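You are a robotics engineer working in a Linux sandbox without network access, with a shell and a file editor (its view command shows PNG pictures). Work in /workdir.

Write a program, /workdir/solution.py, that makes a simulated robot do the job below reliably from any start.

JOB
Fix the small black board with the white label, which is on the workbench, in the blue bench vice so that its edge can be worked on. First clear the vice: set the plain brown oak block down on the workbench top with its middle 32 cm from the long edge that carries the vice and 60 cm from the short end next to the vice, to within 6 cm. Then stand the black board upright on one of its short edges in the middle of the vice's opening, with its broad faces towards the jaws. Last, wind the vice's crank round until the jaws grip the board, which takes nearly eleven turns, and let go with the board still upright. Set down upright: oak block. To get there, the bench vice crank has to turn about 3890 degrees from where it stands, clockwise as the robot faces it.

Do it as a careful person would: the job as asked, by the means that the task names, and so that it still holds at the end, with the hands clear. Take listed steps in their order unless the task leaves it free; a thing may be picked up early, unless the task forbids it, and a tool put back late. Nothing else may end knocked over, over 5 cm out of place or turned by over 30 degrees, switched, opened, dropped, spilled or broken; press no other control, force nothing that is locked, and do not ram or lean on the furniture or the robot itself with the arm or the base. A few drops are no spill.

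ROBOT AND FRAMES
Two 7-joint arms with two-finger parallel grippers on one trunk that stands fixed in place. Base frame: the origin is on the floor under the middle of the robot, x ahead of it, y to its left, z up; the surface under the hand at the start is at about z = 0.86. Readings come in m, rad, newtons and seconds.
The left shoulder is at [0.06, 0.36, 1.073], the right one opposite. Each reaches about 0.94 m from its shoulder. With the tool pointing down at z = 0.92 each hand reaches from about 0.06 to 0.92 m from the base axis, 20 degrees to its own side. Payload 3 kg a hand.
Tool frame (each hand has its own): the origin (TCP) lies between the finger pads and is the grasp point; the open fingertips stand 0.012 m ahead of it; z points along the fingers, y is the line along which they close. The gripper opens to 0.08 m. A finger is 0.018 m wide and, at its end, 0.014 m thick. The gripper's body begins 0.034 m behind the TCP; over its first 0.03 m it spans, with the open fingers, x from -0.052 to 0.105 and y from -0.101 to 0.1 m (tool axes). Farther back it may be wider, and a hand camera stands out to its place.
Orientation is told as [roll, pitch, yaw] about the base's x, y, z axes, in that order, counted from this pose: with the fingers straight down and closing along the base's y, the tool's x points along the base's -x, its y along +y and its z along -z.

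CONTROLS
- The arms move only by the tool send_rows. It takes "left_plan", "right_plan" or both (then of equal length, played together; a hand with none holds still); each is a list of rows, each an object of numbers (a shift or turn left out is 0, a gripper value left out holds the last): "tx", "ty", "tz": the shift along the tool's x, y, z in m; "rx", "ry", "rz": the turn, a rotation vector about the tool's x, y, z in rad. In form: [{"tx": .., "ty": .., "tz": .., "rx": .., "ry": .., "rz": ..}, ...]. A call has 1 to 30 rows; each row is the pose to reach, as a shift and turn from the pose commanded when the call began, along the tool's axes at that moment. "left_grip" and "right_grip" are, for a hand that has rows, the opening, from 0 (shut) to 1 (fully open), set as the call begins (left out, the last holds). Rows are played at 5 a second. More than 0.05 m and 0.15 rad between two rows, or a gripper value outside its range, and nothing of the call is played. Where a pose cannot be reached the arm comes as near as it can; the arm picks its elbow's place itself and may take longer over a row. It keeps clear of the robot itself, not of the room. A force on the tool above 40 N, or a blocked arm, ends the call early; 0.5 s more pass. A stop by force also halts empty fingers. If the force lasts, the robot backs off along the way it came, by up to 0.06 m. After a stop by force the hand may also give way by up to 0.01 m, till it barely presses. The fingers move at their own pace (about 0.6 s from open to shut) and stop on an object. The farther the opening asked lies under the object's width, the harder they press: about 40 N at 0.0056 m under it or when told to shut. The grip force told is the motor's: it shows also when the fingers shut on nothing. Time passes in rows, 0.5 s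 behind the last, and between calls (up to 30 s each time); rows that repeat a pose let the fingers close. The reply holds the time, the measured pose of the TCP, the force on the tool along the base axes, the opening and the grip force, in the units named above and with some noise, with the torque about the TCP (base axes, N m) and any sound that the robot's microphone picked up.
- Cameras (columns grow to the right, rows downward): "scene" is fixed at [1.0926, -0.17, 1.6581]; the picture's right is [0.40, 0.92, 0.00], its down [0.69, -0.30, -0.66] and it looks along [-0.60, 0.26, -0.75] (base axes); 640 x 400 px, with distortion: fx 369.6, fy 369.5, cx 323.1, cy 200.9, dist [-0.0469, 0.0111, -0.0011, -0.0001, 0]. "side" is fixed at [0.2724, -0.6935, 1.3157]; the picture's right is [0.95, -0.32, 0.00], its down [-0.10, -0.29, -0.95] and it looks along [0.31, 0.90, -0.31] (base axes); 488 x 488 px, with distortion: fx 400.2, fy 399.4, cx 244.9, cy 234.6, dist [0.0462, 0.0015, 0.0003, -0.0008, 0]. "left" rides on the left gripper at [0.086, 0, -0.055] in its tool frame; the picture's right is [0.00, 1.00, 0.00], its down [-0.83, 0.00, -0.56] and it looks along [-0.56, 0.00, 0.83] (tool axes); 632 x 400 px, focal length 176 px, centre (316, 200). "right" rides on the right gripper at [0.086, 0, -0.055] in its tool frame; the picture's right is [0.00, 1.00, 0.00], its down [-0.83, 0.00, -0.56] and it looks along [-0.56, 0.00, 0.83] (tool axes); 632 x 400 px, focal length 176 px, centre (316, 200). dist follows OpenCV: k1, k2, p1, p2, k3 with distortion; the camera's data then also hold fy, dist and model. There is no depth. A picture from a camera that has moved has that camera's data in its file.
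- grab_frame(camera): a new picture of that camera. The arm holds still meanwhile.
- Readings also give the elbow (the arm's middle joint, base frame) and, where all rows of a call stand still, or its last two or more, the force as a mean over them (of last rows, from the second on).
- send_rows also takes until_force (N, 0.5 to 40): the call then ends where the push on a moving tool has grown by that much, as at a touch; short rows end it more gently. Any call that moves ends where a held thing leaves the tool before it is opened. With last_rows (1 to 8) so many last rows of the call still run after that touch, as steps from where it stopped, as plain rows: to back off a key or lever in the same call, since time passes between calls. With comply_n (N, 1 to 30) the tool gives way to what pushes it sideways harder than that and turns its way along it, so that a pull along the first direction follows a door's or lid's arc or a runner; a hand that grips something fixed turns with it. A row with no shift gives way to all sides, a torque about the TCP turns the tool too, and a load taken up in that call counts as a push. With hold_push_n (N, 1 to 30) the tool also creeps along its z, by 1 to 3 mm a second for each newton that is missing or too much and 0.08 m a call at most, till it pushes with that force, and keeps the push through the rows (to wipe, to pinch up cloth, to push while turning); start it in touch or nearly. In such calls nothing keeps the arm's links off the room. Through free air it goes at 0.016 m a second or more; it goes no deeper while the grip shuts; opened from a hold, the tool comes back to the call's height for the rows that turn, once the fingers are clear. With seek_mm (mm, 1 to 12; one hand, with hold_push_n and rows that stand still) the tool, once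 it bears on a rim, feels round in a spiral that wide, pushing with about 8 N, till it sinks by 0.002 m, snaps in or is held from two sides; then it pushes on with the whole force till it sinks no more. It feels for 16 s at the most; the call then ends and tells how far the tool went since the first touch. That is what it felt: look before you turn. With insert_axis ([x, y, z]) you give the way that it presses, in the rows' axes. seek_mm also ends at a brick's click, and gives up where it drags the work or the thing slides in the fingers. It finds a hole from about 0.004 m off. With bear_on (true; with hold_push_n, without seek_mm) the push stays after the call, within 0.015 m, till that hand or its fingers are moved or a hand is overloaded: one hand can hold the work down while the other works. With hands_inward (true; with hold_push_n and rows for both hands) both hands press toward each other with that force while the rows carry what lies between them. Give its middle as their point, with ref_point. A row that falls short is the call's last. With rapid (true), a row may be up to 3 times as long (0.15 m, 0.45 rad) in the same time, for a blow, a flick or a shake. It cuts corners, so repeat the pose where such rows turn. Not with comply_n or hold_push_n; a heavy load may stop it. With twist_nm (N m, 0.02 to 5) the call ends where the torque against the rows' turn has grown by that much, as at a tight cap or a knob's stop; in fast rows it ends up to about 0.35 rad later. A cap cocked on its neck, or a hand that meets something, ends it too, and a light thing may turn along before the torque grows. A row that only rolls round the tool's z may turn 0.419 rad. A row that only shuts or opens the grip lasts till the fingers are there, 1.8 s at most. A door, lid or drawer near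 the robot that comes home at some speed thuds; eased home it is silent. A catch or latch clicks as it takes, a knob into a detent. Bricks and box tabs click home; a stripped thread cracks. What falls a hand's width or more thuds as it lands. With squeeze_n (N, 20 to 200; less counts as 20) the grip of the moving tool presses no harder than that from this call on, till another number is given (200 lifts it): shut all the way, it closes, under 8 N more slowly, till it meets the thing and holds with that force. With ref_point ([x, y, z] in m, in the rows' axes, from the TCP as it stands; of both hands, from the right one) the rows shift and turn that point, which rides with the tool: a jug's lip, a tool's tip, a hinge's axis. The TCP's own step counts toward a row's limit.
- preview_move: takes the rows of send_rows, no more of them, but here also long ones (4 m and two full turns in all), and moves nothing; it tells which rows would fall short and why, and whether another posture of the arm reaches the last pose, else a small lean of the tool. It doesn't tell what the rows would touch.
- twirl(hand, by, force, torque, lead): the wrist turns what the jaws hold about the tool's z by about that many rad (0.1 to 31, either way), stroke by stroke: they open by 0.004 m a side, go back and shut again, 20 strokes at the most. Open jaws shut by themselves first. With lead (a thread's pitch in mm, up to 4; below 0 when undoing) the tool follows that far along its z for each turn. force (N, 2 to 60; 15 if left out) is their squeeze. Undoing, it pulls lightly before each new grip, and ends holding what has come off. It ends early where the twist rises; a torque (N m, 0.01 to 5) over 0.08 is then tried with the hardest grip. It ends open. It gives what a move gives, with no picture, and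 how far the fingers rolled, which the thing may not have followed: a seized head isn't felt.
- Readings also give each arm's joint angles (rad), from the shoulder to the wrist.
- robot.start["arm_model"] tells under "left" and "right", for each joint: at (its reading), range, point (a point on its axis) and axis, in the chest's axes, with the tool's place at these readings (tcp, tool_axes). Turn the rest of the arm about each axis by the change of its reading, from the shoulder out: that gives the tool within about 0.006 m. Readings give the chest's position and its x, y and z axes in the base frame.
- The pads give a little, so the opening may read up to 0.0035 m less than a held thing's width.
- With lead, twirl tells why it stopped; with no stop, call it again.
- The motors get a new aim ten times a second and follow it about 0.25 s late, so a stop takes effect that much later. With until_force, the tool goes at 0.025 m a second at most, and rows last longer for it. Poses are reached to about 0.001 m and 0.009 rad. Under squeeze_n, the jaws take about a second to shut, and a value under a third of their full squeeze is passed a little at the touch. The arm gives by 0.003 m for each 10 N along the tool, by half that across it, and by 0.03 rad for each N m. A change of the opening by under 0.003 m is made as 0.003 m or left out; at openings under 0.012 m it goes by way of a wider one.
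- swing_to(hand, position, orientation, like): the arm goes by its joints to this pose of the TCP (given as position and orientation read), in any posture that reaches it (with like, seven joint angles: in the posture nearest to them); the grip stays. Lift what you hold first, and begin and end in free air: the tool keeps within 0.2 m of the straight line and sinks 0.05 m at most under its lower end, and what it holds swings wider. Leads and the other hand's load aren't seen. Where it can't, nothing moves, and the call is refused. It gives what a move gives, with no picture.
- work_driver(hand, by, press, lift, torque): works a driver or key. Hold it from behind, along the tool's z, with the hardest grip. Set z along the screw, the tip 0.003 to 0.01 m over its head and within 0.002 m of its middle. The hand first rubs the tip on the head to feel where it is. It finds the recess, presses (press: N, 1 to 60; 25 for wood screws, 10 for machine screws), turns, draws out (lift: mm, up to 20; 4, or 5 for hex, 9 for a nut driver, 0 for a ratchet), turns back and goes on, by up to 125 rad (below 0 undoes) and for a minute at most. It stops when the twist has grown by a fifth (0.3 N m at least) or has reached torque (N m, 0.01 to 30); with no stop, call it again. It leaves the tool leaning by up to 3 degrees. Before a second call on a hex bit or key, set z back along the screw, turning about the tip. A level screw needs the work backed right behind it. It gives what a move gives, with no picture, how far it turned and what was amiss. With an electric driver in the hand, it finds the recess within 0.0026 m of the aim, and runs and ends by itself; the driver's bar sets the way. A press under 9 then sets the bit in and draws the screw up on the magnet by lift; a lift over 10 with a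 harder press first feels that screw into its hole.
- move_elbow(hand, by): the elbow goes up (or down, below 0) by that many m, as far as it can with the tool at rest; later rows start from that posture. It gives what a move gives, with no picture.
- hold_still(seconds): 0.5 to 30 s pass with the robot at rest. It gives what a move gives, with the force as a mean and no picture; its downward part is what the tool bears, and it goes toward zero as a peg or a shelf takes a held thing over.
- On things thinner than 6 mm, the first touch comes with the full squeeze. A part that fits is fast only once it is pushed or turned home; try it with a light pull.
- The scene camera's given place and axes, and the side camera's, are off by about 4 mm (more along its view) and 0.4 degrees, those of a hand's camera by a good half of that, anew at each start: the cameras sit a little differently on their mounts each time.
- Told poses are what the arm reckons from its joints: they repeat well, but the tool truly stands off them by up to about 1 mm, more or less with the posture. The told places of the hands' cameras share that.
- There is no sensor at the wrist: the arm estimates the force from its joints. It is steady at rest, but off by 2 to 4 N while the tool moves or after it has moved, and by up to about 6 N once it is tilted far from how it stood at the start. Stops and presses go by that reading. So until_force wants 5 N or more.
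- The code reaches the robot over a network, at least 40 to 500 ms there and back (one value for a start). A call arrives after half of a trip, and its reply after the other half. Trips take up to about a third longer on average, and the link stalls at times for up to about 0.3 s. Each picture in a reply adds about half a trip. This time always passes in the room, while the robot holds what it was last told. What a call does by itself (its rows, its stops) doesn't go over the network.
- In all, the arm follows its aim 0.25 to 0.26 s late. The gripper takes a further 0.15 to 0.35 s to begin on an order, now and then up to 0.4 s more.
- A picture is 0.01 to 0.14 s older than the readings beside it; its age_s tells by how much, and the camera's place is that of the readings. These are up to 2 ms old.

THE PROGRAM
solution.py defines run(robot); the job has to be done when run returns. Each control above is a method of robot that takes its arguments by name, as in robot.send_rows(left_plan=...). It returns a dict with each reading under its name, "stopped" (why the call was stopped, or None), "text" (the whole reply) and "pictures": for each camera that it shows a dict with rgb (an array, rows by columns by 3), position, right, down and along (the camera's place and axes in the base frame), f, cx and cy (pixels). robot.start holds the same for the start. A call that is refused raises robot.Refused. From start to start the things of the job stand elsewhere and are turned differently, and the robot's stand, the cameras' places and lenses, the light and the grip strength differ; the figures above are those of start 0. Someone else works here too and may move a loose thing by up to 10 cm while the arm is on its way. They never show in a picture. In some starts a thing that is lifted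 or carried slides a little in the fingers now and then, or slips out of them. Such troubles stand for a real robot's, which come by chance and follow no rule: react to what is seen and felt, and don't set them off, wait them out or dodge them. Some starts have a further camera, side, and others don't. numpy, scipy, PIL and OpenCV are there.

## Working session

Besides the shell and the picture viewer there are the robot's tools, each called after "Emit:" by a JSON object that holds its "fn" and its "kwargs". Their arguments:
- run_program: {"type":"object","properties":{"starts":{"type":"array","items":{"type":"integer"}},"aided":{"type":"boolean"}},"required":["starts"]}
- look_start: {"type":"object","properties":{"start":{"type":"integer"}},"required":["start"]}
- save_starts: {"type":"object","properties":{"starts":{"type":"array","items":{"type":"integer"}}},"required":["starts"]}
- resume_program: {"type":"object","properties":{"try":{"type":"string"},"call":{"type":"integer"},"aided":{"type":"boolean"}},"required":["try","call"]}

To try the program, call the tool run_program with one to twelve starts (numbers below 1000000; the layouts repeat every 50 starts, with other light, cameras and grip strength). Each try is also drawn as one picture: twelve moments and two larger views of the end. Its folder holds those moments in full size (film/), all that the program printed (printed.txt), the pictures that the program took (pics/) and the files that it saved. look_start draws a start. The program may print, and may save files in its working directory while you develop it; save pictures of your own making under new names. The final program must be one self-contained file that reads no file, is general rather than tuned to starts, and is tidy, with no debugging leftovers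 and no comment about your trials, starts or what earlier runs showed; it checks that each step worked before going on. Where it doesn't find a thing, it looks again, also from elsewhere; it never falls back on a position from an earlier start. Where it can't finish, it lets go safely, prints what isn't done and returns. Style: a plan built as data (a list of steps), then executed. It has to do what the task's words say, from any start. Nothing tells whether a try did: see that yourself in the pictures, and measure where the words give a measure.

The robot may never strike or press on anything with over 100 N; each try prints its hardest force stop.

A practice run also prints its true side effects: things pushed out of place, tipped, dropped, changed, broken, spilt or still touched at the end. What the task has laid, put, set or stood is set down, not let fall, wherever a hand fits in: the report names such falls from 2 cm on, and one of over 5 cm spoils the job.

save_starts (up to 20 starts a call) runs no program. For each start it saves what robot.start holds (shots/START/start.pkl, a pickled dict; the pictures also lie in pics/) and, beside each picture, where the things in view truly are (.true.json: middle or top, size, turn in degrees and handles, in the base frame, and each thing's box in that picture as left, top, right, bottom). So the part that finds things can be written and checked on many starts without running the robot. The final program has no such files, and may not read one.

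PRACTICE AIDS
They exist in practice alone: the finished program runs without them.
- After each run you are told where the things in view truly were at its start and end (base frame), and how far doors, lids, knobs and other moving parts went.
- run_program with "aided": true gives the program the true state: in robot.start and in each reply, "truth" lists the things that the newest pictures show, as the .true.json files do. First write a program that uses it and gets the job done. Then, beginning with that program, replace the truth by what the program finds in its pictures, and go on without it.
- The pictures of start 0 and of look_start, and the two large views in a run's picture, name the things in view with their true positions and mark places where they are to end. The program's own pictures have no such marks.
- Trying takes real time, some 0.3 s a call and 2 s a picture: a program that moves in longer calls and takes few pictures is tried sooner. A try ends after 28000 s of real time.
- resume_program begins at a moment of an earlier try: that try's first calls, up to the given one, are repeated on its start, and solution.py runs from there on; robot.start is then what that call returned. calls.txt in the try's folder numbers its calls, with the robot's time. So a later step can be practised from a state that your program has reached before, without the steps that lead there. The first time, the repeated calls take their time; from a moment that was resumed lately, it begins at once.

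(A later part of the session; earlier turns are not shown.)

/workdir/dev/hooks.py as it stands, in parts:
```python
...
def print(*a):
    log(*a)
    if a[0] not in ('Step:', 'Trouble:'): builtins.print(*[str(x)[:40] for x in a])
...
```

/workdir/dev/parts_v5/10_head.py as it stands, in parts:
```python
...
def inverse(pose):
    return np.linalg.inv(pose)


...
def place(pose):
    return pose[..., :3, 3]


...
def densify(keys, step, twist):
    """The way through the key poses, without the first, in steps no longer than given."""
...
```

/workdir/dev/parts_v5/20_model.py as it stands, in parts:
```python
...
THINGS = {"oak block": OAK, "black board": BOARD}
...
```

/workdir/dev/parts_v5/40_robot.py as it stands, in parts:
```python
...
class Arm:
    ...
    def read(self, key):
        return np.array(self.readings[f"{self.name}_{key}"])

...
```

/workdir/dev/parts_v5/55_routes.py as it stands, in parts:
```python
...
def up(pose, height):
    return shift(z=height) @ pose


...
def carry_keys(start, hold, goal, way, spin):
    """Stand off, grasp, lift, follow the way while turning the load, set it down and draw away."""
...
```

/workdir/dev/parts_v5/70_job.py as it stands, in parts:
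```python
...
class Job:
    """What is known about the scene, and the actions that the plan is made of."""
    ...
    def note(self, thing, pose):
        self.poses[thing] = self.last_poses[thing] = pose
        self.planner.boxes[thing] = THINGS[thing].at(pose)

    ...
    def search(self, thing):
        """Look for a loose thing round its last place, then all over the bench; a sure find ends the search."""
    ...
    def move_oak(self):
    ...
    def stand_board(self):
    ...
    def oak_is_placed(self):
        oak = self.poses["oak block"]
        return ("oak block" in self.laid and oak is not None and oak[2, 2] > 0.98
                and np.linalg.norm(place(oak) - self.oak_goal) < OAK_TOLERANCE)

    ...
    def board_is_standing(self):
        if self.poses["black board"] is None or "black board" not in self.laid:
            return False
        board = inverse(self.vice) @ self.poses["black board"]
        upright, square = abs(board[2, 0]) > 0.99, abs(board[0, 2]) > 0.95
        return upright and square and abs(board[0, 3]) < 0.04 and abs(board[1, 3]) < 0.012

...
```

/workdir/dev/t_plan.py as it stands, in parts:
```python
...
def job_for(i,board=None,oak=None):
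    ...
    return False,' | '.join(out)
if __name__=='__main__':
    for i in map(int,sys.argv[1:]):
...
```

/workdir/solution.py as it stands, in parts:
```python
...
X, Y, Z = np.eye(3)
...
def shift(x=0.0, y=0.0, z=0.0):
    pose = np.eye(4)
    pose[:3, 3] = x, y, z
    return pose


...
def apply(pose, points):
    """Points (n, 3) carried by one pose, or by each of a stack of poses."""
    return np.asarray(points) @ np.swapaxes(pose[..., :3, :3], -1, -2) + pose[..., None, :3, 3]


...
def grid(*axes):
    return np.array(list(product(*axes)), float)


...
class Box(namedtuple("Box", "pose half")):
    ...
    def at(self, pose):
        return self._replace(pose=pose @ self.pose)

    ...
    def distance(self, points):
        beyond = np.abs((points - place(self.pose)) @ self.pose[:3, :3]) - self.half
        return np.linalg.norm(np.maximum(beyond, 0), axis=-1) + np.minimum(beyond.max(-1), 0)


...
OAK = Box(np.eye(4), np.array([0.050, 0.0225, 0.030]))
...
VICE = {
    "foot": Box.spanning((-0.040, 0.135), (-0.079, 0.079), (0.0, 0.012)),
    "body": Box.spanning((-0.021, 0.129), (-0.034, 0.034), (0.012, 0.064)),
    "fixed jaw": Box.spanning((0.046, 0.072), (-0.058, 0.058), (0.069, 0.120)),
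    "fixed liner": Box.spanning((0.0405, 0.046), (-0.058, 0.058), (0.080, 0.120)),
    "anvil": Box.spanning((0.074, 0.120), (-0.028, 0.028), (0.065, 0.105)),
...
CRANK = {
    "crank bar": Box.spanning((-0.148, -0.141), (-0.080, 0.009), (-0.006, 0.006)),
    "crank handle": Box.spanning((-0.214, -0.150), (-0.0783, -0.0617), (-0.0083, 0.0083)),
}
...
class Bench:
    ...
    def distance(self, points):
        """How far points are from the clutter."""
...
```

View /workdir/runs/019_start172/film/04_118s.png

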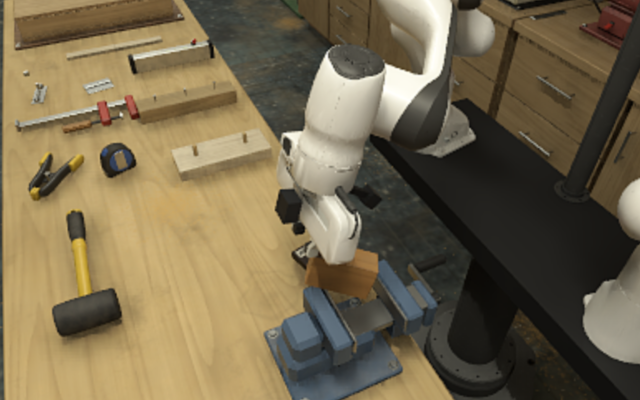

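```bash
cd /workdir; which gcc cc clang g++ 2>/dev/null; python - <<'E'
import glob,re
for f in sorted(glob.glob('runs/0*/log.txt')):
    L=open(f).read().split('\n')
    for i,l in enumerate(L):
        m=re.search(r'DROP (oak|bla)\w* \w+ \[(.*?)\]',l) or (re.search(r'stop \w+ (stopped).*?\[(.*?)\]',l) if 'held thing' in l or 'left the' in l else None)
        if not m: continue
        p=[float(x) for x in m.group(2).split()]
        land=None
        for k in L[i+1:i+14]:
            mm=re.search(r'(oak|bla) .*truth \[(.*?)\] tilt (\S+)',k)
            if mm and '(old)' not in k: land=(mm.group(1),[round(float(x)) for x in mm.group(2).split()],mm.group(3)); break
            if 'CAP' in k: land='CAP'; break
        if p[0]**2+p[1]**2<170**2: print(f[5:17],m.group(1)[:4],[round(x) for x in p],land)
E
```

```text
009_start3/l stop [1, 0, 1] ('oak', [113, -232, 30], '0')
011_start10/ stop [1, 0, 1] ('bla', [66, -255, 8], '0')
011_start23/ stop [1, 0, 1] ('oak', [4, 16, 150], '0')
011_start23/ stop [1, 0, 1] ('bla', [20, -272, 8], '0')
011_start23/ stop [1, 0, 1] ('bla', [28, -196, 8], '0')
011_start6/l stop [1, 0, 1] ('oak', [69, -317, 30], '180')
011_start6/l stop [1, 0, 1] ('bla', [126, -102, 35], '90')
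012_start18/ oak [15, -69, 197] ('oak', [-13, -206, 30], '180')
012_start18/ bla [31, -92, 225] ('bla', [84, -190, 8], '180')
012_start18/ bla [36, -136, 196] ('bla', [100, -194, 8], '180')
012_start18/ bla [6, -22, 228] ('bla', [100, -194, 8], '180')
012_start18/ bla [20, -142, 197] ('bla', [110, -139, 8], '180')
012_start19/ oak [23, -62, 201] ('oak', [-504, -285, -670], '90')
012_start20/ oak [27, -78, 201] ('oak', [-8, -277, 22], '90')
012_start20/ bla [-3, -18, 224] None
012_start21/ oak [20, -51, 201] ('oak', [-4, -199, 22], '90')
012_start21/ bla [20, -71, 228] ('bla', [71, -248, 8], '0')
012_start21/ bla [2, -62, 221] ('bla', [132, -98, 19], '10')
012_start21/ bla [56, -49, 228] ('bla', [-7, -51, 128], '0')
012_start21/ bla [-27, -44, 194] ('bla', [-5, -47, 128], '0')
014_start27/ oak [124, -22, 200] ('oak', [374, -31, 22], '90')
014_start28/ oak [49, -129, 195] ('oak', [48, -130, 30], '0')
014_start28/ bla [-1, -80, 221] ('bla', [103, -201, 8], '0')
014_start28/ bla [13, -116, 220] ('bla', [84, -123, 8], '0')
014_start29/ oak [28, -68, 201] ('oak', [8, -248, 30], '180')
014_start30/ stop [43, -102, 200] ('oak', [83, -355, 22], '90')
014_start30/ bla [4, -28, 227] ('bla', [89, -105, 18], '10')
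014_start30/ bla [34, -57, 229] CAP
014_start31/ oak [82, -108, 199] ('oak', [81, -109, 30], '0')
014_start31/ bla [35, -92, 229] ('bla', [103, -199, 8], '180')
014_start32/ stop [2, -1, 201] ('oak', [0, 0, 150], '0')
014_start32/ oak [58, -109, 198] ('oak', [92, -161, 22], '90')
014_start32/ bla [29, -94, 224] ('bla', [105, -150, 8], '0')
014_start32/ bla [28, -125, 206] ('bla', [18, -196, 35], '90')
014_start32/ stop [16, -146, 205] ('bla', [-20, -227, 8], '180')
015_start27/ oak [87, -17, 200] None
015_start27/ bla [46, -104, 219] ('bla', [11, -93, 19], '13')
015_start27/ bla [-3, -38, 220] ('bla', [35, -119, 16], '8')
015_start29/ oak [40, -103, 201] ('oak', [37, -103, 30], '0')
015_start29/ bla [38, -74, 229] ('bla', [-23, -125, 16], '13')
015_start29/ bla [8, -141, 183] ('bla', [-15, -135, 8], '0')
015_start33/ oak [16, -34, 201] ('oak', [-3, -164, 22], '90')
015_start33/ bla [15, -90, 219] ('bla', [15, -273, 8], '180')
015_start33/ bla [-10, 0, 220] ('bla', [-81, -133, 8], '0')
015_start34/ oak [31, -77, 202] ('oak', [-36, -217, 30], '180')
015_start34/ bla [103, -44, 225] ('bla', [-51, -228, 8], '180')
015_start34/ bla [51, -101, 228] ('bla', [-51, -228, 8], '180')
015_start35/ oak [38, -95, 201] ('oak', [39, -246, 22], '90')
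015_start35/ bla [-2, -58, 220] ('bla', [-69, -170, 8], '180')
015_start35/ bla [-18, -48, 229] ('bla', [9, -121, 16], '8')
015_start36/ oak [83, -82, 201] ('oak', [109, -281, 32], '87')
015_start36/ bla [-8, -9, 220] ('bla', [64, -140, 8], '0')
015_start36/ bla [35, -138, 201] ('bla', [199, -292, 8], '0')
016_start38/ stop [4, -1, 201] ('oak', [4, 5, 150], '0')
017_start104 stop [-8, -78, 221] ('bla', [45, -186, 8], '0')
018_start102 stop [71, -120, 222] ('bla', [134, -283, 8], '0')
018_start102 stop [74, -143, 178] ('bla', [127, -118, 16], '14')
018_start119 stop [3, 0, 201] ('oak', [0, 0, 150], '0')
```

```bash
cd /workdir; cat > dev/fallsim.py <<'E'
"""Rough rigid-body model of a box dropped near the vice (vice frame)."""
import sys, numpy as np
sys.path.insert(0,'/workdir')
from scipy.spatial.transform import Rotation as Rot
import importlib.util
sp=importlib.util.spec_from_file_location('sol','/workdir/runs/019_start150/solution.py'); S=importlib.util.module_from_spec(sp); sp.loader.exec_module(S)
boxes=list(S.VICE.values())+[b.at(S.shift(z=0.04)) for b in S.CRANK.values()]
RES=0.002; LO=np.array([-0.24,-0.11,-0.02]); 
ax=[np.arange(LO[i],h,RES) for i,h in enumerate((0.16,0.11,0.14))]
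G=np.stack(np.meshgrid(*ax,indexing='ij'),-1)
SDF=np.min([b.distance(G) for b in boxes],0).astype(np.float32)
GR=np.stack(np.gradient(SDF,RES),-1); GR/=np.linalg.norm(GR,axis=-1,keepdims=True)+1e-9
SH=np.array(SDF.shape); SDFf=SDF.ravel(); GRf=GR.reshape(-1,3).astype(np.float32)
def edge_pts(h,sp):
    P=[np.array(c)*h for c in S.grid(*[(-1,1)]*3)]
    for a in range(3):
        n=max(1,round(2*h[a]/sp))
        for t in np.linspace(-1,1,n+1)[1:-1]:
            for u in(-1,1):
                for v in(-1,1): P.append(np.roll([t,u,v],a)*h)
    return np.array(P)
SP=np.concatenate([S.apply(b.pose,edge_pts(b.half,0.012)) for b in boxes])
SP=SP[(np.min([b.distance(SP+[0,0,0.002]) for b in boxes],0)>0.001)&(SP[:,2]>0.005)]
def drop(h,p,R,v,w,mu=0.6,T=1.3,dt=0.001,tc=0.004):
    h=np.array(h); pts=edge_pts(h,0.012); I=np.array([h[1]**2+h[2]**2,h[0]**2+h[2]**2,h[0]**2+h[1]**2])/3
    p,R,v,w=[np.array(x,float) for x in(p,R,v,w)]; N=len(p); mu=np.broadcast_to(mu,N); act=np.arange(N); calm=np.zeros(N,int)
    rad=np.linalg.norm(h)
    for step in range(int(T/dt)):
        if not len(act): break
        P,Q,V,W=p[act],R[act],v[act],w[act]; n=len(act)
        r=pts@Q.transpose(0,2,1); X=P[:,None]+r; C=[]
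        i,j=np.nonzero((X[:,:8,2]<0)&(X[:,:8,2]>-0.015)&(X[:,:8,0]>-0.09)&(X[:,:8,1]<0.18))
        C.append((i,r[i,j],np.tile([0,0,1.],(len(i),1)),-X[i,j,2]))
        ne=np.nonzero((P[:,0]<-0.09+rad)|(P[:,1]>0.18-rad))[0]
        if len(ne):
            Xe=X[ne,8:]; i,j=np.nonzero((Xe[...,2]<0)&(Xe[...,2]>-0.008)&(Xe[...,0]>-0.09)&(Xe[...,1]<0.18))
            C.append((ne[i],r[ne[i],j+8],np.tile([0,0,1.],(len(i),1)),-Xe[i,j,2]))
        near=np.nonzero((np.abs(P[:,1])<0.082+rad)&(P[:,0]<0.135+rad)&(P[:,2]<0.122+rad))[0]
        if len(near):
            Xn=X[near]; f=(Xn-LO)/RES; idx=np.rint(f).astype(int); ok=((idx>=0)&(idx<SH)).all(-1)
            i,j=np.nonzero(ok); k=idx[i,j]@[SH[1]*SH[2],SH[2],1]; m=SDFf[k]<0.002; i,j,k=i[m],j[m],k[m]
            nn=GRf[k]; d=-(SDFf[k]+RES*((f[i,j]-idx[i,j])*nn).sum(1)); m=d>0
            C.append((near[i[m]],r[near[i[m]],j[m]],nn[m],d[m]))
            dd=((SP[None]**2).sum(-1)-2*P[near]@SP.T+(P[near]**2).sum(1)[:,None])<rad**2
            i,j=np.nonzero(dd); i=near[i]; rr=SP[j]-P[i]; L=np.einsum('ni,nij->nj',rr,Q[i]); b=h-np.abs(L); m=b.min(1)>0
            i,rr,L,b=i[m],rr[m],L[m],b[m]; a=b.argmin(1); ar=np.arange(len(i))
            C.append((i,rr,-Q[i,:,a]*np.sign(L[ar,a])[:,None],b[ar,a]))
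        i,rr,nn,d=[np.concatenate(x) for x in zip(*C)]
        Ii=np.einsum('nij,j,nkj->nik',Q,1/I,Q); V=V+[0,0,-9.81*dt]
        if len(i):
            cnt=np.bincount(i,minlength=n)[i]; u=V[i]+np.cross(W[i],rr); un=(u*nn).sum(1); ut=u-un[:,None]*nn; st=np.linalg.norm(ut,axis=1)+1e-9; t=ut/st[:,None]
            def em(dv): c=np.cross(rr,dv); return 1/(1+np.einsum('ni,nij,nj->n',c,Ii[i],c))
            jn=np.maximum(0,em(nn)*(d/tc**2-2*un/tc)*dt/cnt**0.7); jt=np.minimum(mu[act][i]*jn,0.7*em(t)*st/cnt)
            J=jn[:,None]*nn-jt[:,None]*t; M=np.cross(rr,J)
            V=V+np.stack([np.bincount(i,J[:,a],n) for a in range(3)],1)
            W=W+np.einsum('nij,nj->ni',Ii,np.stack([np.bincount(i,M[:,a],n) for a in range(3)],1))
        Lm=np.einsum('nij,j,nkj,nk->ni',Q,I,Q,W); Q=Rot.from_rotvec(W*dt).as_matrix()@Q; W=np.einsum('nij,j,nkj,nk->ni',Q,1/I,Q,Lm)
        p[act],R[act],v[act],w[act]=P+V*dt,Q,V,W
        calm[act]=np.where((np.linalg.norm(V,axis=1)<0.02)&(np.linalg.norm(W,axis=1)<0.4),calm[act]+1,0)
        act=act[(calm[act]<40)&(p[act,2]>-0.05)]
    return p,R
def rnd(rng,N,s): return Rot.from_rotvec(rng.normal(size=(N,3))*s).as_matrix()
if __name__=='__main__':
    import time; rng=np.random.default_rng(0)
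    obs=[([15,-69,197],[-13,-206]),([23,-62,201],'floor'),([27,-78,201],[-8,-277]),([20,-51,201],[-4,-199]),([124,-22,200],[374,-31]),([49,-129,195],[48,-130]),([28,-68,201],[8,-248]),([43,-102,200],[83,-355]),([82,-108,199],[81,-109]),([58,-109,198],[92,-161]),([16,-34,201],[-3,-164]),([31,-77,202],[-36,-217]),([38,-95,201],[39,-246]),([83,-82,201],[109,-281])]
    K=24
    for mu in(0.5,1.0):
        t=time.time(); p=np.repeat([o[0] for o in obs],K,0)/1000.; N=len(p); p+=rng.normal(size=(N,3))*0.003-[0,0,0.006]
        e,R=drop(S.OAK.half,p,rnd(rng,N,0.06),np.zeros((N,3)),rng.normal(size=(N,3))*0.5,mu)
        for o,x in zip(obs,e.reshape(-1,K,3)): 
            ok=x[:,2]>-0.02; print(o,'floor %.2f'%(1-ok.mean()),(1000*np.median(x[ok],0)).round(),(1000*x[ok].std(0)).round())
        print(time.time()-t)
E
OMP_NUM_THREADS=1 python dev/fallsim.py
```

```text
([15, -69, 197], [-13, -206]) floor 0.04 [  15. -122.   30.] [33. 24.  4.]
([23, -62, 201], 'floor') floor 0.00 [ -57. -136.   22.] [35. 20.  4.]
([27, -78, 201], [-8, -277]) floor 0.04 [  14. -157.   28.] [34. 16.  4.]
([20, -51, 201], [-4, -199]) floor 0.00 [  9. -56. 135.] [30. 39. 54.]
([124, -22, 200], [374, -31]) floor 0.00 [245. -40.  30.] [32. 32.  8.]
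([49, -129, 195], [48, -130]) floor 0.00 [  48. -128.   30.] [4. 6. 0.]
([28, -68, 201], [8, -248]) floor 0.17 [ -12. -166.   30.] [29. 32.  2.]
([43, -102, 200], [83, -355]) floor 0.00 [  42. -162.   22.] [ 9. 30.  4.]
([82, -108, 199], [81, -109]) floor 0.00 [  80. -109.   30.] [ 5. 14.  2.]
([58, -109, 198], [92, -161]) floor 0.00 [  59. -112.   30.] [ 5. 16.  2.]
([16, -34, 201], [-3, -164]) floor 0.00 [  8. -36. 136.] [1. 5. 1.]
([31, -77, 202], [-36, -217]) floor 0.04 [  12. -159.   29.] [37. 21.  4.]
([38, -95, 201], [39, -246]) floor 0.00 [  37. -158.   22.] [12. 14.  2.]
([83, -82, 201], [109, -281]) floor 0.00 [  86. -139.   22.] [38. 19.  3.]
1.226759433746338
([15, -69, 197], [-13, -206]) floor 0.08 [  -0. -136.   30.] [29. 33.  4.]
([23, -62, 201], 'floor') floor 0.17 [ -20. -100.   31.] [31. 24. 24.]
([27, -78, 201], [-8, -277]) floor 0.08 [  24. -145.   22.] [25. 21.  3.]
([20, -51, 201], [-4, -199]) floor 0.04 [  7. -56. 135.] [34. 38. 55.]
([124, -22, 200], [374, -31]) floor 0.00 [244. -34.  30.] [12. 35.  2.]
([49, -129, 195], [48, -130]) floor 0.00 [  47. -129.   30.] [6. 9. 1.]
([28, -68, 201], [8, -248]) floor 0.29 [  -2. -146.   30.] [34. 35.  3.]
([43, -102, 200], [83, -355]) floor 0.00 [  45. -115.   30.] [10. 27.  4.]
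([82, -108, 199], [81, -109]) floor 0.00 [  81. -111.   30.] [ 7. 23.  3.]
([58, -109, 198], [92, -161]) floor 0.00 [  60. -110.   30.] [ 8. 14.  2.]
([16, -34, 201], [-3, -164]) floor 0.00 [  8. -33. 136.] [1. 8. 2.]
([31, -77, 202], [-36, -217]) floor 0.04 [  25. -144.   22.] [32. 21.  4.]
([38, -95, 201], [39, -246]) floor 0.00 [  36. -151.   22.] [9. 7. 0.]
([83, -82, 201], [109, -281]) floor 0.00 [  77. -135.   22.] [24. 17.  3.]
1.3290488719940186
```

```bash
cd /workdir; sed -i 's/def drop(h,p,R,v,w,mu=0.6,T=1.3,dt=0.001,tc=0.004):/def drop(h,p,R,v,w,mu=0.6,T=1.6,dt=0.0005,tc=0.0025,zeta=0.3):/; s/2\*un\/tc/2*zeta*un\/tc/; s/calm\[act\]<40/calm[act]<80/' dev/fallsim.py; cat > /tmp/cal.py <<'E'
import sys; sys.path.insert(0,'dev')
from fallsim import *
rng=np.random.default_rng(0)
obs=[([15,-69,197],[-13,-206]),([27,-78,201],[-8,-277]),([20,-51,201],[-4,-199]),([124,-22,200],[374,-31]),([49,-129,195],[48,-130]),([28,-68,201],[8,-248]),([43,-102,200],[83,-355]),([82,-108,199],[81,-109]),([58,-109,198],[92,-161]),([16,-34,201],[-3,-164]),([31,-77,202],[-36,-217]),([38,-95,201],[39,-246]),([83,-82,201],[109,-281]),([40,-103,201],[37,-103])]
print('obs   ',[int(np.linalg.norm(np.subtract(o[1],o[0][:2]))) for o in obs])
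K=20
for zeta in (0.5,0.3,0.15):
  for mu in(0.4,0.9):
    p=np.repeat([o[0] for o in obs],K,0)/1000.; N=len(p); p+=rng.normal(size=(N,3))*0.003-[0,0,0.006]
    e,R=drop(S.OAK.half,p,rnd(rng,N,0.06),np.zeros((N,3)),rng.normal(size=(N,3))*0.5,mu,zeta=zeta)
    d=np.linalg.norm((e-p)[:,:2],axis=1).reshape(-1,K)
    print(zeta,mu,[int(1000*x) for x in np.median(d,1)],'floor %.2f'%(e[:,2]<-0.02).mean())
E
OMP_NUM_THREADS=1 python /tmp/cal.py
```

```text
obs    [139, 202, 149, 250, 1, 181, 256, 1, 62, 131, 155, 151, 200, 3]
0.5 0.4 [104, 99, 48, 143, 15, 133, 55, 14, 18, 7, 125, 89, 79, 34] floor 0.04
0.5 0.9 [114, 83, 98, 127, 14, 132, 77, 16, 13, 9, 96, 75, 65, 67] floor 0.07
0.3 0.4 [104, 152, 51, 166, 26, 163, 94, 45, 39, 8, 183, 102, 93, 86] floor 0.09
0.3 0.9 [115, 130, 13, 134, 51, 203, 82, 42, 54, 10, 172, 130, 119, 79] floor 0.12
0.15 0.4 [117, 280, 76, 209, 57, 274, 202, 39, 62, 9, 294, 226, 172, 84] floor 0.12
0.15 0.9 [136, 213, 101, 175, 45, 268, 158, 83, 46, 7, 271, 198, 145, 129] floor 0.19
```

```bash
cd /workdir; cat > /tmp/map.py <<'E'
import sys; sys.path.insert(0,'dev')
from fallsim import *
rng=np.random.default_rng(0); z=float(sys.argv[1]); K=70
xs=np.arange(0,0.161,0.02); ys=np.arange(0,-0.131,-0.0125)
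g=S.grid(xs,ys,[z]); p=np.repeat(g,K,0); N=len(p); p+=rng.uniform(-1,1,size=(N,3))*[0.008,0.006,0.002]-[0,0,0.004]
E=[];RR=[]
for s in np.array_split(np.arange(N),8):
    e,R=drop(S.OAK.half,p[s],rnd(rng,len(s),0.05),np.zeros((len(s),3)),rng.normal(size=(len(s),3))*0.5,rng.uniform(0.4,0.9,len(s)),zeta=0.33); E.append(e); RR.append(R)
e=np.concatenate(E); R=np.concatenate(RR)
def show(name,m):
    print(name,'z',z); m=m.reshape(len(xs),len(ys),K).mean(-1)
    print('  x\\y',' '.join('%4d'%(1000*y) for y in ys))
    for x,r in zip(xs,m): print('%5d'%(1000*x),' '.join('%4d'%(100*v) for v in r))
show('floor',e[:,2]<-0.02)
show('tilted',(e[:,2]>0)&(np.abs(R[:,2]).max(1)<0.99))
show('far',(e[:,2]>0)&(e[:,0]>0.36))
E
OMP_NUM_THREADS=1 python /tmp/map.py 0.2 > /tmp/m1 & OMP_NUM_THREADS=1 python /tmp/map.py 0.166 > /tmp/m2; wait; paste /tmp/m1 /tmp/m2 | expand -t 66
```

```text
floor z 0.2                                                       floor z 0.166
  x\y    0  -12  -25  -37  -50  -62  -75  -87 -100 -112 -125        x\y    0  -12  -25  -37  -50  -62  -75  -87 -100 -112 -125
    0    1    0    0    0    1    2   11    8    2    0    0          0    0    0    0    0    0    1    0    1    1    0    0
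   20    0    0    0    0    1    4   40    4    4    1    0         20    0    0    0    0    5    5    5    0    0    1    0
   40    5    5    2    7   11   11    8    0    1    0    0         40    0    7    1    7    2    2    1    0    0    0    0
   60   11    4    0    1    1    5    0    0    1    0    0         60    0    0    0    0    0    0    0    0    0    0    0
   80    1    4    1    1    0    0    0    0    0    0    0         80    0    0    0    0    0    0    0    0    0    0    0
  100    0    0    0    0    0    0    0    0    0    0    0        100    0    0    0    0    0    0    0    0    0    0    0
  120    0    0    0    0    0    0    0    0    0    0    0        120    0    0    0    0    0    0    0    0    0    0    0
  140    0    0    0    0    0    0    0    0    0    0    0        140    0    0    0    0    0    0    0    0    0    0    0
  160    0    0    0    0    0    0    0    0    0    0    0        160    0    0    0    0    0    0    0    0    0    0    0
tilted z 0.2                                                      tilted z 0.166
  x\y    0  -12  -25  -37  -50  -62  -75  -87 -100 -112 -125        x\y    0  -12  -25  -37  -50  -62  -75  -87 -100 -112 -125
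    0   32   24   17   27   28   28    0    0    1   10    7          0    8   11    2    4   24   75   44    0    0    2    4
   20   98   98  100   97   71   42    4    0    2    5    5         20  100  100  100  100   72   57   21    1    4    8    5
   40   57   64   61   61   41   25    7    0    2    8    5         40   42   50   58   47   32   38   15    0    4    8    5
   60   40   45   41   32   12   21    1    2    2    4   10         60   27   21   20   21   22   65   35    1    0    4   11
   80   32   44   24   14    4    2    1    0    0    8    7         80   92   91   74   18    1    2    7    0    1    8    8
  100    1    4    8    2    0    2    0    0    1    7    8        100   10    7    4    7    7    8    2    1    0    8    4
  120    1    1    2    1    0   10    4    0    0   15    1        120    5   10    8   11   22   20    4    0    0   10    2
  140    0    0    2    2    5    7    1    1    4   11   14        140    5    2    0   12   17   17    5    0    4   17   14
  160    2    1    7    2    4   14   10   10    5   21   14        160    1    0    1    2    7   12   10   10    5   18   20
far z 0.2                                                         far z 0.166
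  x\y    0  -12  -25  -37  -50  -62  -75  -87 -100 -112 -125        x\y    0  -12  -25  -37  -50  -62  -75  -87 -100 -112 -125
    0    0    0    0    0    0    0    0    0    0    0    0          0    0    0    0    0    0    0    0    0    0    0    0
   20    0    0    0    0    0    0    0    0    0    0    0         20    0    0    0    0    0    0    0    0    0    0    0
   40    0    0    0    0    0    0    0    0    0    0    0         40    0    0    0    0    0    0    0    0    0    0    0
   60    0    0    0    0    0    0    0    0    0    0    0         60    0    0    0    0    0    0    0    0    0    0    0
   80    0    0    0    0    0    0    0    0    0    0    0         80    0    0    0    0    0    0    0    0    0    0    0
  100    0    0    0    0    0    0    0    0    0    0    0        100    0    0    0    0    0    0    0    0    0    0    0
  120    1    0    0    0    0    0    0    0    0    0    0        120    0    0    0    0    0    0    0    0    0    0    0
  140    0    0    0    0    0    0    0    0    0    0    0        140    0    0    0    0    0    0    0    0    0    0    0
  160    0    0    1    0    0    0    0    0    0    0    0        160    0    0    0    0    0    0    0    0    0    0    0
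```

```bash
cd /workdir; cat dev/t_plan.py; grep -h "held g" runs/01[6-8]*/log.txt | grep CHANGE | sed 's/.*CHANGE., array(\[\(.*\)\]), array(\[\(.*\)\])) (.err.*/\1 | \2/' | awk '{gsub(",","");} {m=sqrt($1*$1+$3*$3); if (m>2 || $6>2 || $6<-2) print}' | head -20
```

```text
import sys; sys.path.insert(0,'/workdir/dev')
from data import *
def job_for(i,board=None,oak=None):
    s,T=cm.load(i); V=cm.vframe(T)
    class Rb: start={**s,'pictures':{}}
    j=Job(Rb); j.note_vice(V); j.bench=Bench(V,-0.09,0.18); j.planner.boxes.update(bench=j.bench.box)
    j.note('black board',cm.bframe(T['finish sample']) if board is None else V@board); j.note('oak block',V@(shift(0,0,0.15) if oak is None else oak))
    j.oak_goal=j.bench.points([(0.32,0.6)],0.03)[0]
    j.planner.boxes['drawer']=Box.spanning((-0.05,0.17),(-0.625,-0.535),(0,0.05)).at(V)
    j.planner.boxes['mallet']=Box.spanning((0.40,0.48),(-0.42,-0.10),(0,0.058)).at(V)
    return j,V
def simulate(j,V,most=8,only_oak=False):
    out=[]
    def carry(thing,r):
        g=inverse(V)@r.detail.goal; sl=[round(np.degrees(slant(k))) for k in (r.keys[1],r.keys[-2])]
        out.append('%s %s %.2f sl%s spin%d ->%s%s'%(thing[:3],r.arm.name[0],r.score,sl,r.detail.spin/DEG,(100*place(g)).round().astype(int),'' if abs(g[2,2])>.9 else 'E' if abs(g[2,0])>.9 else 'S')); j.note(thing,r.detail.goal); j.laid.add(thing)
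    def slide(thing,r):
        way=r.detail[0]; out.append('%s %s %.2f ->%s'%('SLIDE' if r.opening else 'DRAG',r.arm.name[0],r.score,(100*place(inverse(V)@way[-1]))[:2].round().astype(int)))
        P=j.poses[thing]
        if r.opening or abs(P[2,:3]).max()<0.98 or P[2,3]>0.92: j.note(thing,up(way[-1],0.86+THINGS[thing].half[2]-way[-1][2,3]))
        else: j.note(thing,shift(*(place(way[-1])-place(P))*(1,1,0))@P)
    j.carry,j.slide=carry,slide
    for _ in range(most):
        try:
            if not j.oak_is_placed(): j.move_oak()
            elif not only_oak and not j.board_is_standing(): j.stand_board()
            else: return True,' | '.join(out)
        except Trouble as t: out.append('FAIL '+str(t)); break
    return False,' | '.join(out)
if __name__=='__main__':
    for i in map(int,sys.argv[1:]):
        t=time.time(); print(i,*simulate(*job_for(i)),'%.0fs'%(time.time()-t),flush=True)
 1.4  0.  -5.2 | -0.   3.2  0. 
-2.1 -0.  -0.1 |  0.  -1.7  0. 
-0.1 -0.  -0.4 |  0.  -3.4  0. 
-0.3 -0.  -2.9 | -0.  -2.9  0. 
 4. -0. -5. |  0.   4.6 -0. 
-1.4  0.   0.7 | -0.  -3.1 -0. 
-2.7 -0.  -1.5 |  0.  -0.6 -0. 
```

```bash
cd /workdir; cat > dev/t_carries.py <<'E'
import sys,pickle; sys.path.insert(0,'/workdir/dev')
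from t_plan import *
out=[]
for i in map(int,sys.argv[2:]):
    j,V=job_for(i); real=Job.plan_pick
    class Rec(dict): pass
    rec=[]; note=j.note
    import t_plan
    def sim():
        def carry(thing,r):
            rec.append(dict(i=i,thing=thing,start=j.poses[thing],carry=tuple(r.detail),V=V,keys=np.array(r.keys),score=r.score)); j.note(thing,r.detail.goal); j.laid.add(thing)
        def slide(thing,r):
            way=r.detail[0]; j.note(thing,up(way[-1],0.86+THINGS[thing].half[2]-way[-1][2,3])); rec.append(dict(i=i,thing='slide'))
        j.carry,j.slide=carry,slide
        for _ in range(8):
            try:
                if not j.oak_is_placed(): j.move_oak()
                elif not j.board_is_standing(): j.stand_board()
                else: return 'ok'
            except Trouble as t: return 'FAIL '+str(t)
        return 'LOOP'
    r=sim(); print(i,r,[x['thing'][:3]+(' %.2f'%x['score'] if 'score' in x else '') for x in rec],flush=True); out+=rec
pickle.dump(out,open(sys.argv[1],'wb'))
E
export OMP_NUM_THREADS=1 OPENBLAS_NUM_THREADS=1; time (python dev/t_carries.py /tmp/c0.pkl $(seq 0 2 39) > /tmp/c0.txt & python dev/t_carries.py /tmp/c1.pkl $(seq 1 2 39) > /tmp/c1.txt; wait); paste /tmp/c0.txt /tmp/c1.txt | expand -t 60
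```

```text
0 ok ['oak 0.13', 'sli', 'bla -0.13']                       1 ok ['oak 0.22', 'sli', 'bla -0.12']
2 ok ['oak 0.22', 'sli', 'bla -0.17']                       3 ok ['oak 0.22', 'sli', 'bla -0.11']
4 ok ['oak 0.22', 'sli', 'bla -0.06']                       5 ok ['oak 0.14', 'bla -0.28']
6 ok ['oak 0.14', 'sli', 'bla -0.06']                       7 ok ['oak 0.22', 'bla -0.32']
8 ok ['sli', 'oak 0.22', 'bla -0.12']                       9 ok ['oak 0.21', 'sli', 'bla -0.16']
10 ok ['oak 0.13', 'sli', 'bla -0.37']                      11 ok ['oak 0.22', 'bla -0.11']
12 ok ['oak 0.08', 'bla -0.18']                             13 ok ['oak 0.18', 'bla -0.13']
14 ok ['oak 0.22', 'bla -0.21']                             15 ok ['oak 0.22', 'bla -0.24']
16 ok ['oak 0.13', 'sli', 'bla -0.10']                      17 ok ['oak 0.22', 'sli', 'bla -0.11']
18 ok ['oak 0.21', 'sli', 'bla -0.09']                      19 ok ['oak 0.22', 'sli', 'bla -0.19']
20 ok ['oak 0.21', 'sli', 'bla -0.19']                      21 ok ['oak 0.20', 'bla -0.14']
22 ok ['oak 0.18', 'bla -0.29']                             23 ok ['oak 0.07', 'bla -0.09']
24 ok ['oak 0.20', 'bla -0.11']                             25 ok ['oak 0.21', 'bla -0.27']
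26 ok ['oak 0.22', 'bla -0.30']                             27 ok ['oak -0.40', 'bla -0.31']
28 ok ['oak 0.21', 'bla -0.25']                             29 ok ['oak 0.21', 'sli', 'bla -0.16']
30 ok ['oak 0.21', 'sli', 'bla -0.10']                      31 ok ['oak 0.11', 'sli', 'bla -0.11']
32 ok ['oak 0.14', 'sli', 'bla -0.11']                      33 ok ['oak 0.21', 'sli', 'bla -0.10']
34 ok ['oak 0.21', 'bla -0.19']                             35 ok ['oak 0.13', 'sli', 'bla -0.12']
36 ok ['oak 0.22', 'bla -0.20']                             37 ok ['oak 0.21', 'bla -0.22']
38 ok ['oak 0.22', 'bla -0.07']                             39 ok ['oak -0.49', 'sli', 'bla -0.06']
real	3m55.518s
user	7m30.524s
sys	0m1.718s
```

```bash
cd /workdir; cat > dev/t_risk.py <<'E'
import sys,pickle; sys.path.insert(0,'/workdir/dev')
from fallsim import *
def load(*fs): return [r for f in fs for r in pickle.load(open(f,'rb')) if r['thing']!='slide']
def risk(recs,thing,keys_of=lambda r:r['keys'],K=120,name='',seed=0,table=False):
    rng=np.random.default_rng(seed); P=[];VV=[]
    for r in recs:
        if r['thing']!=thing: continue
        k=keys_of(r); hold=r['carry'][0]
        rows=np.concatenate([k[1:2],S.densify(k[1:3],0.015,0.13),S.densify(k[2:-2],0.025,0.13),k[[-3]*4]])
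        L=S.inverse(r['V'])@rows@S.inverse(hold); n=len(L)-1
        for t in rng.uniform(0,n,K):
            a,b=L[int(t)],L[int(t)+1]; f=t-int(t); M=a.copy(); M[:3,3]+=f*(b-a)[:3,3]; P.append(M); VV.append((b-a)[:3,3]*5)
    P=np.array(P); VV=np.array(VV); N=len(P); h=S.THINGS[thing].half; E=[];RR=[]
    p0=P[:,:3,3]+rng.normal(size=(N,3))*0.0015
    for s in np.array_split(np.arange(N),1+N//800):
        e,R=drop(h,p0[s],rnd(rng,len(s),0.03)@P[s,:3,:3],VV[s]*0.7,rng.normal(size=(len(s),3))*0.5,rng.uniform(0.4,0.9,len(s)),zeta=0.33); E.append(e); RR.append(R)
    e=np.concatenate(E); R=np.concatenate(RR); fl=e[:,2]<-0.02; tilt=~fl&(np.abs(R[:,2]).max(1)<0.99); onv=~fl&(e[:,2]>0.06)
    print('%-22s %s N %d floor %.1f%% edge %.1f%% far %.1f%% tilted low %.1f%% on vice %.1f%% (tilted %.1f%%)'%(name,thing[:3],N,100*fl.mean(),100*(~fl&(e[:,0]<-0.055)&~onv).mean(),100*(~fl&(e[:,0]>0.36)).mean(),100*(tilt&~onv).mean(),100*onv.mean(),100*(onv&tilt).mean()),flush=True)
    if table:
        d=np.linalg.norm(p0[:,:2],axis=1)
        for lo,hi in zip([0,.01,.03,.05,.07,.09,.11,.14,.2],[.01,.03,.05,.07,.09,.11,.14,.2,1]):
            m=(d>=lo)&(d<hi); print('   d %.2f share %.2f floor %.1f%% z %.3f'%(lo,m.mean(),100*fl[m].mean(),p0[m,2].mean()))
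    return p0,e,R
if __name__=='__main__':
    recs=load(*sys.argv[2:]); risk(recs,{'oak':'oak block','bla':'black board'}[sys.argv[1]],table=True)
E
export OMP_NUM_THREADS=1 OPENBLAS_NUM_THREADS=1; time (python dev/t_risk.py oak /tmp/c0.pkl /tmp/c1.pkl > /tmp/m1 & python dev/t_risk.py bla /tmp/c0.pkl /tmp/c1.pkl > /tmp/m2; wait); cat /tmp/m1 /tmp/m2
```

```text
                       oak N 4800 floor 1.1% edge 0.6% far 0.0% tilted low 3.3% on vice 15.5% (tilted 5.1%)
   d 0.00 share 0.10 floor 0.0% z 0.175
   d 0.01 share 0.03 floor 0.0% z 0.192
   d 0.03 share 0.03 floor 2.1% z 0.192
   d 0.05 share 0.03 floor 20.8% z 0.193
   d 0.07 share 0.03 floor 15.8% z 0.193
   d 0.09 share 0.03 floor 0.0% z 0.193
   d 0.11 share 0.04 floor 0.0% z 0.190
   d 0.14 share 0.12 floor 0.0% z 0.162
   d 0.20 share 0.59 floor 0.0% z 0.081
                       bla N 4800 floor 0.4% edge 0.4% far 0.0% tilted low 9.7% on vice 8.4% (tilted 2.9%)
   d 0.00 share 0.14 floor 1.2% z 0.189
   d 0.01 share 0.04 floor 1.5% z 0.190
   d 0.03 share 0.04 floor 0.5% z 0.190
   d 0.05 share 0.04 floor 1.0% z 0.190
   d 0.07 share 0.04 floor 1.9% z 0.190
   d 0.09 share 0.04 floor 1.4% z 0.190
   d 0.11 share 0.07 floor 0.0% z 0.184
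   d 0.14 share 0.19 floor 0.0% z 0.130
   d 0.20 share 0.39 floor 0.0% z 0.064
real	0m40.004s
user	1m3.963s
sys	0m1.008s
```

```bash
cd /workdir; cat > /tmp/v.py <<'E'
import sys; sys.path.insert(0,'dev')
from t_risk import *
recs=load('/tmp/c0.pkl','/tmp/c1.pkl')
def variant(pts,z):
    def f(r):
        hold,goal,way,spin=r['carry']; V=r['V']
        a=np.array([[0,0,z]]+[[*p,z] for p in pts]); g=S.apply(S.inverse(V),[S.place(goal)])[0]
        rest=np.linspace([*a[-1,:2],0.08],[*g[:2],0.08],10)[1:]
        if pts[-1][0]>0.05: rest[0,2]=0.12
        return np.array(S.carry_keys(r['start'],hold,goal,S.apply(V,np.vstack([a,rest])),spin))
    return f
V={'side .165':([(0,-0.14)],0.165),'side .160':([(0,-0.14)],0.160),'side x.01':([(0.01,-0.14)],0.165),'side short':([(0,-0.085),(0.04,-0.14)],0.165),'old low':([(0.07,-0.13)],0.165),'diag':([(0.14,-0.14)],0.165),'back':([(0.08,0),(0.11,-0.14)],0.165),'side .193':([(0,-0.14)],0.193)}
for k in list(V)[int(sys.argv[1])::2]: risk(recs,'oak block',variant(*V[k]),name=k,K=150)
E
export OMP_NUM_THREADS=1 OPENBLAS_NUM_THREADS=1; time (python /tmp/v.py 0 > /tmp/m1 & python /tmp/v.py 1 > /tmp/m2; wait); cat /tmp/m1 /tmp/m2
```

```text
side .165              oak N 6000 floor 0.0% edge 0.1% far 0.0% tilted low 3.6% on vice 10.0% (tilted 0.1%)
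side x.01              oak N 6000 floor 0.0% edge 0.0% far 0.0% tilted low 3.5% on vice 10.0% (tilted 0.1%)
old low                oak N 6000 floor 0.2% edge 0.5% far 0.0% tilted low 2.9% on vice 10.3% (tilted 5.4%)
back                   oak N 6000 floor 0.0% edge 0.0% far 0.0% tilted low 2.1% on vice 16.4% (tilted 9.3%)
side .160              oak N 6000 floor 0.0% edge 0.0% far 0.0% tilted low 4.1% on vice 10.2% (tilted 0.1%)
side short             oak N 6000 floor 0.1% edge 0.0% far 0.0% tilted low 3.7% on vice 10.3% (tilted 0.1%)
diag                   oak N 6000 floor 0.0% edge 0.1% far 0.0% tilted low 4.0% on vice 10.4% (tilted 5.7%)
side .193              oak N 6000 floor 0.2% edge 0.1% far 0.0% tilted low 3.4% on vice 14.1% (tilted 0.3%)
real	1m48.436s
user	3m30.842s
sys	0m0.857s
```

```bash
cd /workdir; cat > /tmp/v.py <<'E'
import sys; sys.path.insert(0,'dev')
from t_risk import *
recs=load('/tmp/c0.pkl','/tmp/c1.pkl')
def variant(gate,z):
    def f(r):
        hold,goal,way,spin=r['carry']; V=r['V']; s=S.apply(S.inverse(V),[S.place(r['start'])])[0]
        if gate is None:
            w=way.copy(); w[:,2]=np.minimum(w[:,2],0.86+z); return np.array(S.carry_keys(r['start'],hold,goal,w,spin))
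        w=np.linspace([*s[:2],0.078],[*gate,0.078],8); w[-1,2]=z; w[-2,2]=max(z-0.04,0.08)
        G=S.shift(*(V[:3,:3]@[*gate,0]))@goal
        k=S.carry_keys(r['start'],hold,G,S.apply(V,w),spin)[:-2]
        return np.array([*k,S.up(goal@hold,z-0.12),*r['keys'][-2:]])
    return f
V={'as is':(None,1),'lower .182':(None,0.182),'gate .182':((0,-0.13),0.182),'gate .135':((0,-0.13),0.135),'gate .197':((0,-0.13),0.197),'gate x.03 .182':((0.03,-0.13),0.182)}
for k in list(V)[int(sys.argv[1])::2]: risk(recs,'black board',variant(*V[k]),name=k,K=200,seed=1)
E
export OMP_NUM_THREADS=1 OPENBLAS_NUM_THREADS=1; time (python /tmp/v.py 0 > /tmp/m1 & python /tmp/v.py 1 > /tmp/m2; wait); cat /tmp/m1 /tmp/m2
```

```text
as is                  bla N 8000 floor 0.4% edge 0.4% far 0.0% tilted low 10.4% on vice 8.6% (tilted 2.8%)
gate .182              bla N 8000 floor 0.5% edge 0.9% far 0.0% tilted low 6.3% on vice 7.9% (tilted 2.4%)
gate .197              bla N 8000 floor 0.5% edge 1.2% far 0.0% tilted low 6.8% on vice 7.0% (tilted 2.4%)
lower .182             bla N 8000 floor 0.5% edge 0.4% far 0.0% tilted low 9.6% on vice 8.9% (tilted 2.7%)
gate .135              bla N 8000 floor 0.1% edge 0.5% far 0.0% tilted low 2.9% on vice 14.5% (tilted 1.4%)
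gate x.03 .182         bla N 8000 floor 0.3% edge 0.3% far 0.0% tilted low 6.0% on vice 7.8% (tilted 2.4%)
real	2m47.024s
user	5m30.513s
sys	0m0.809s
```

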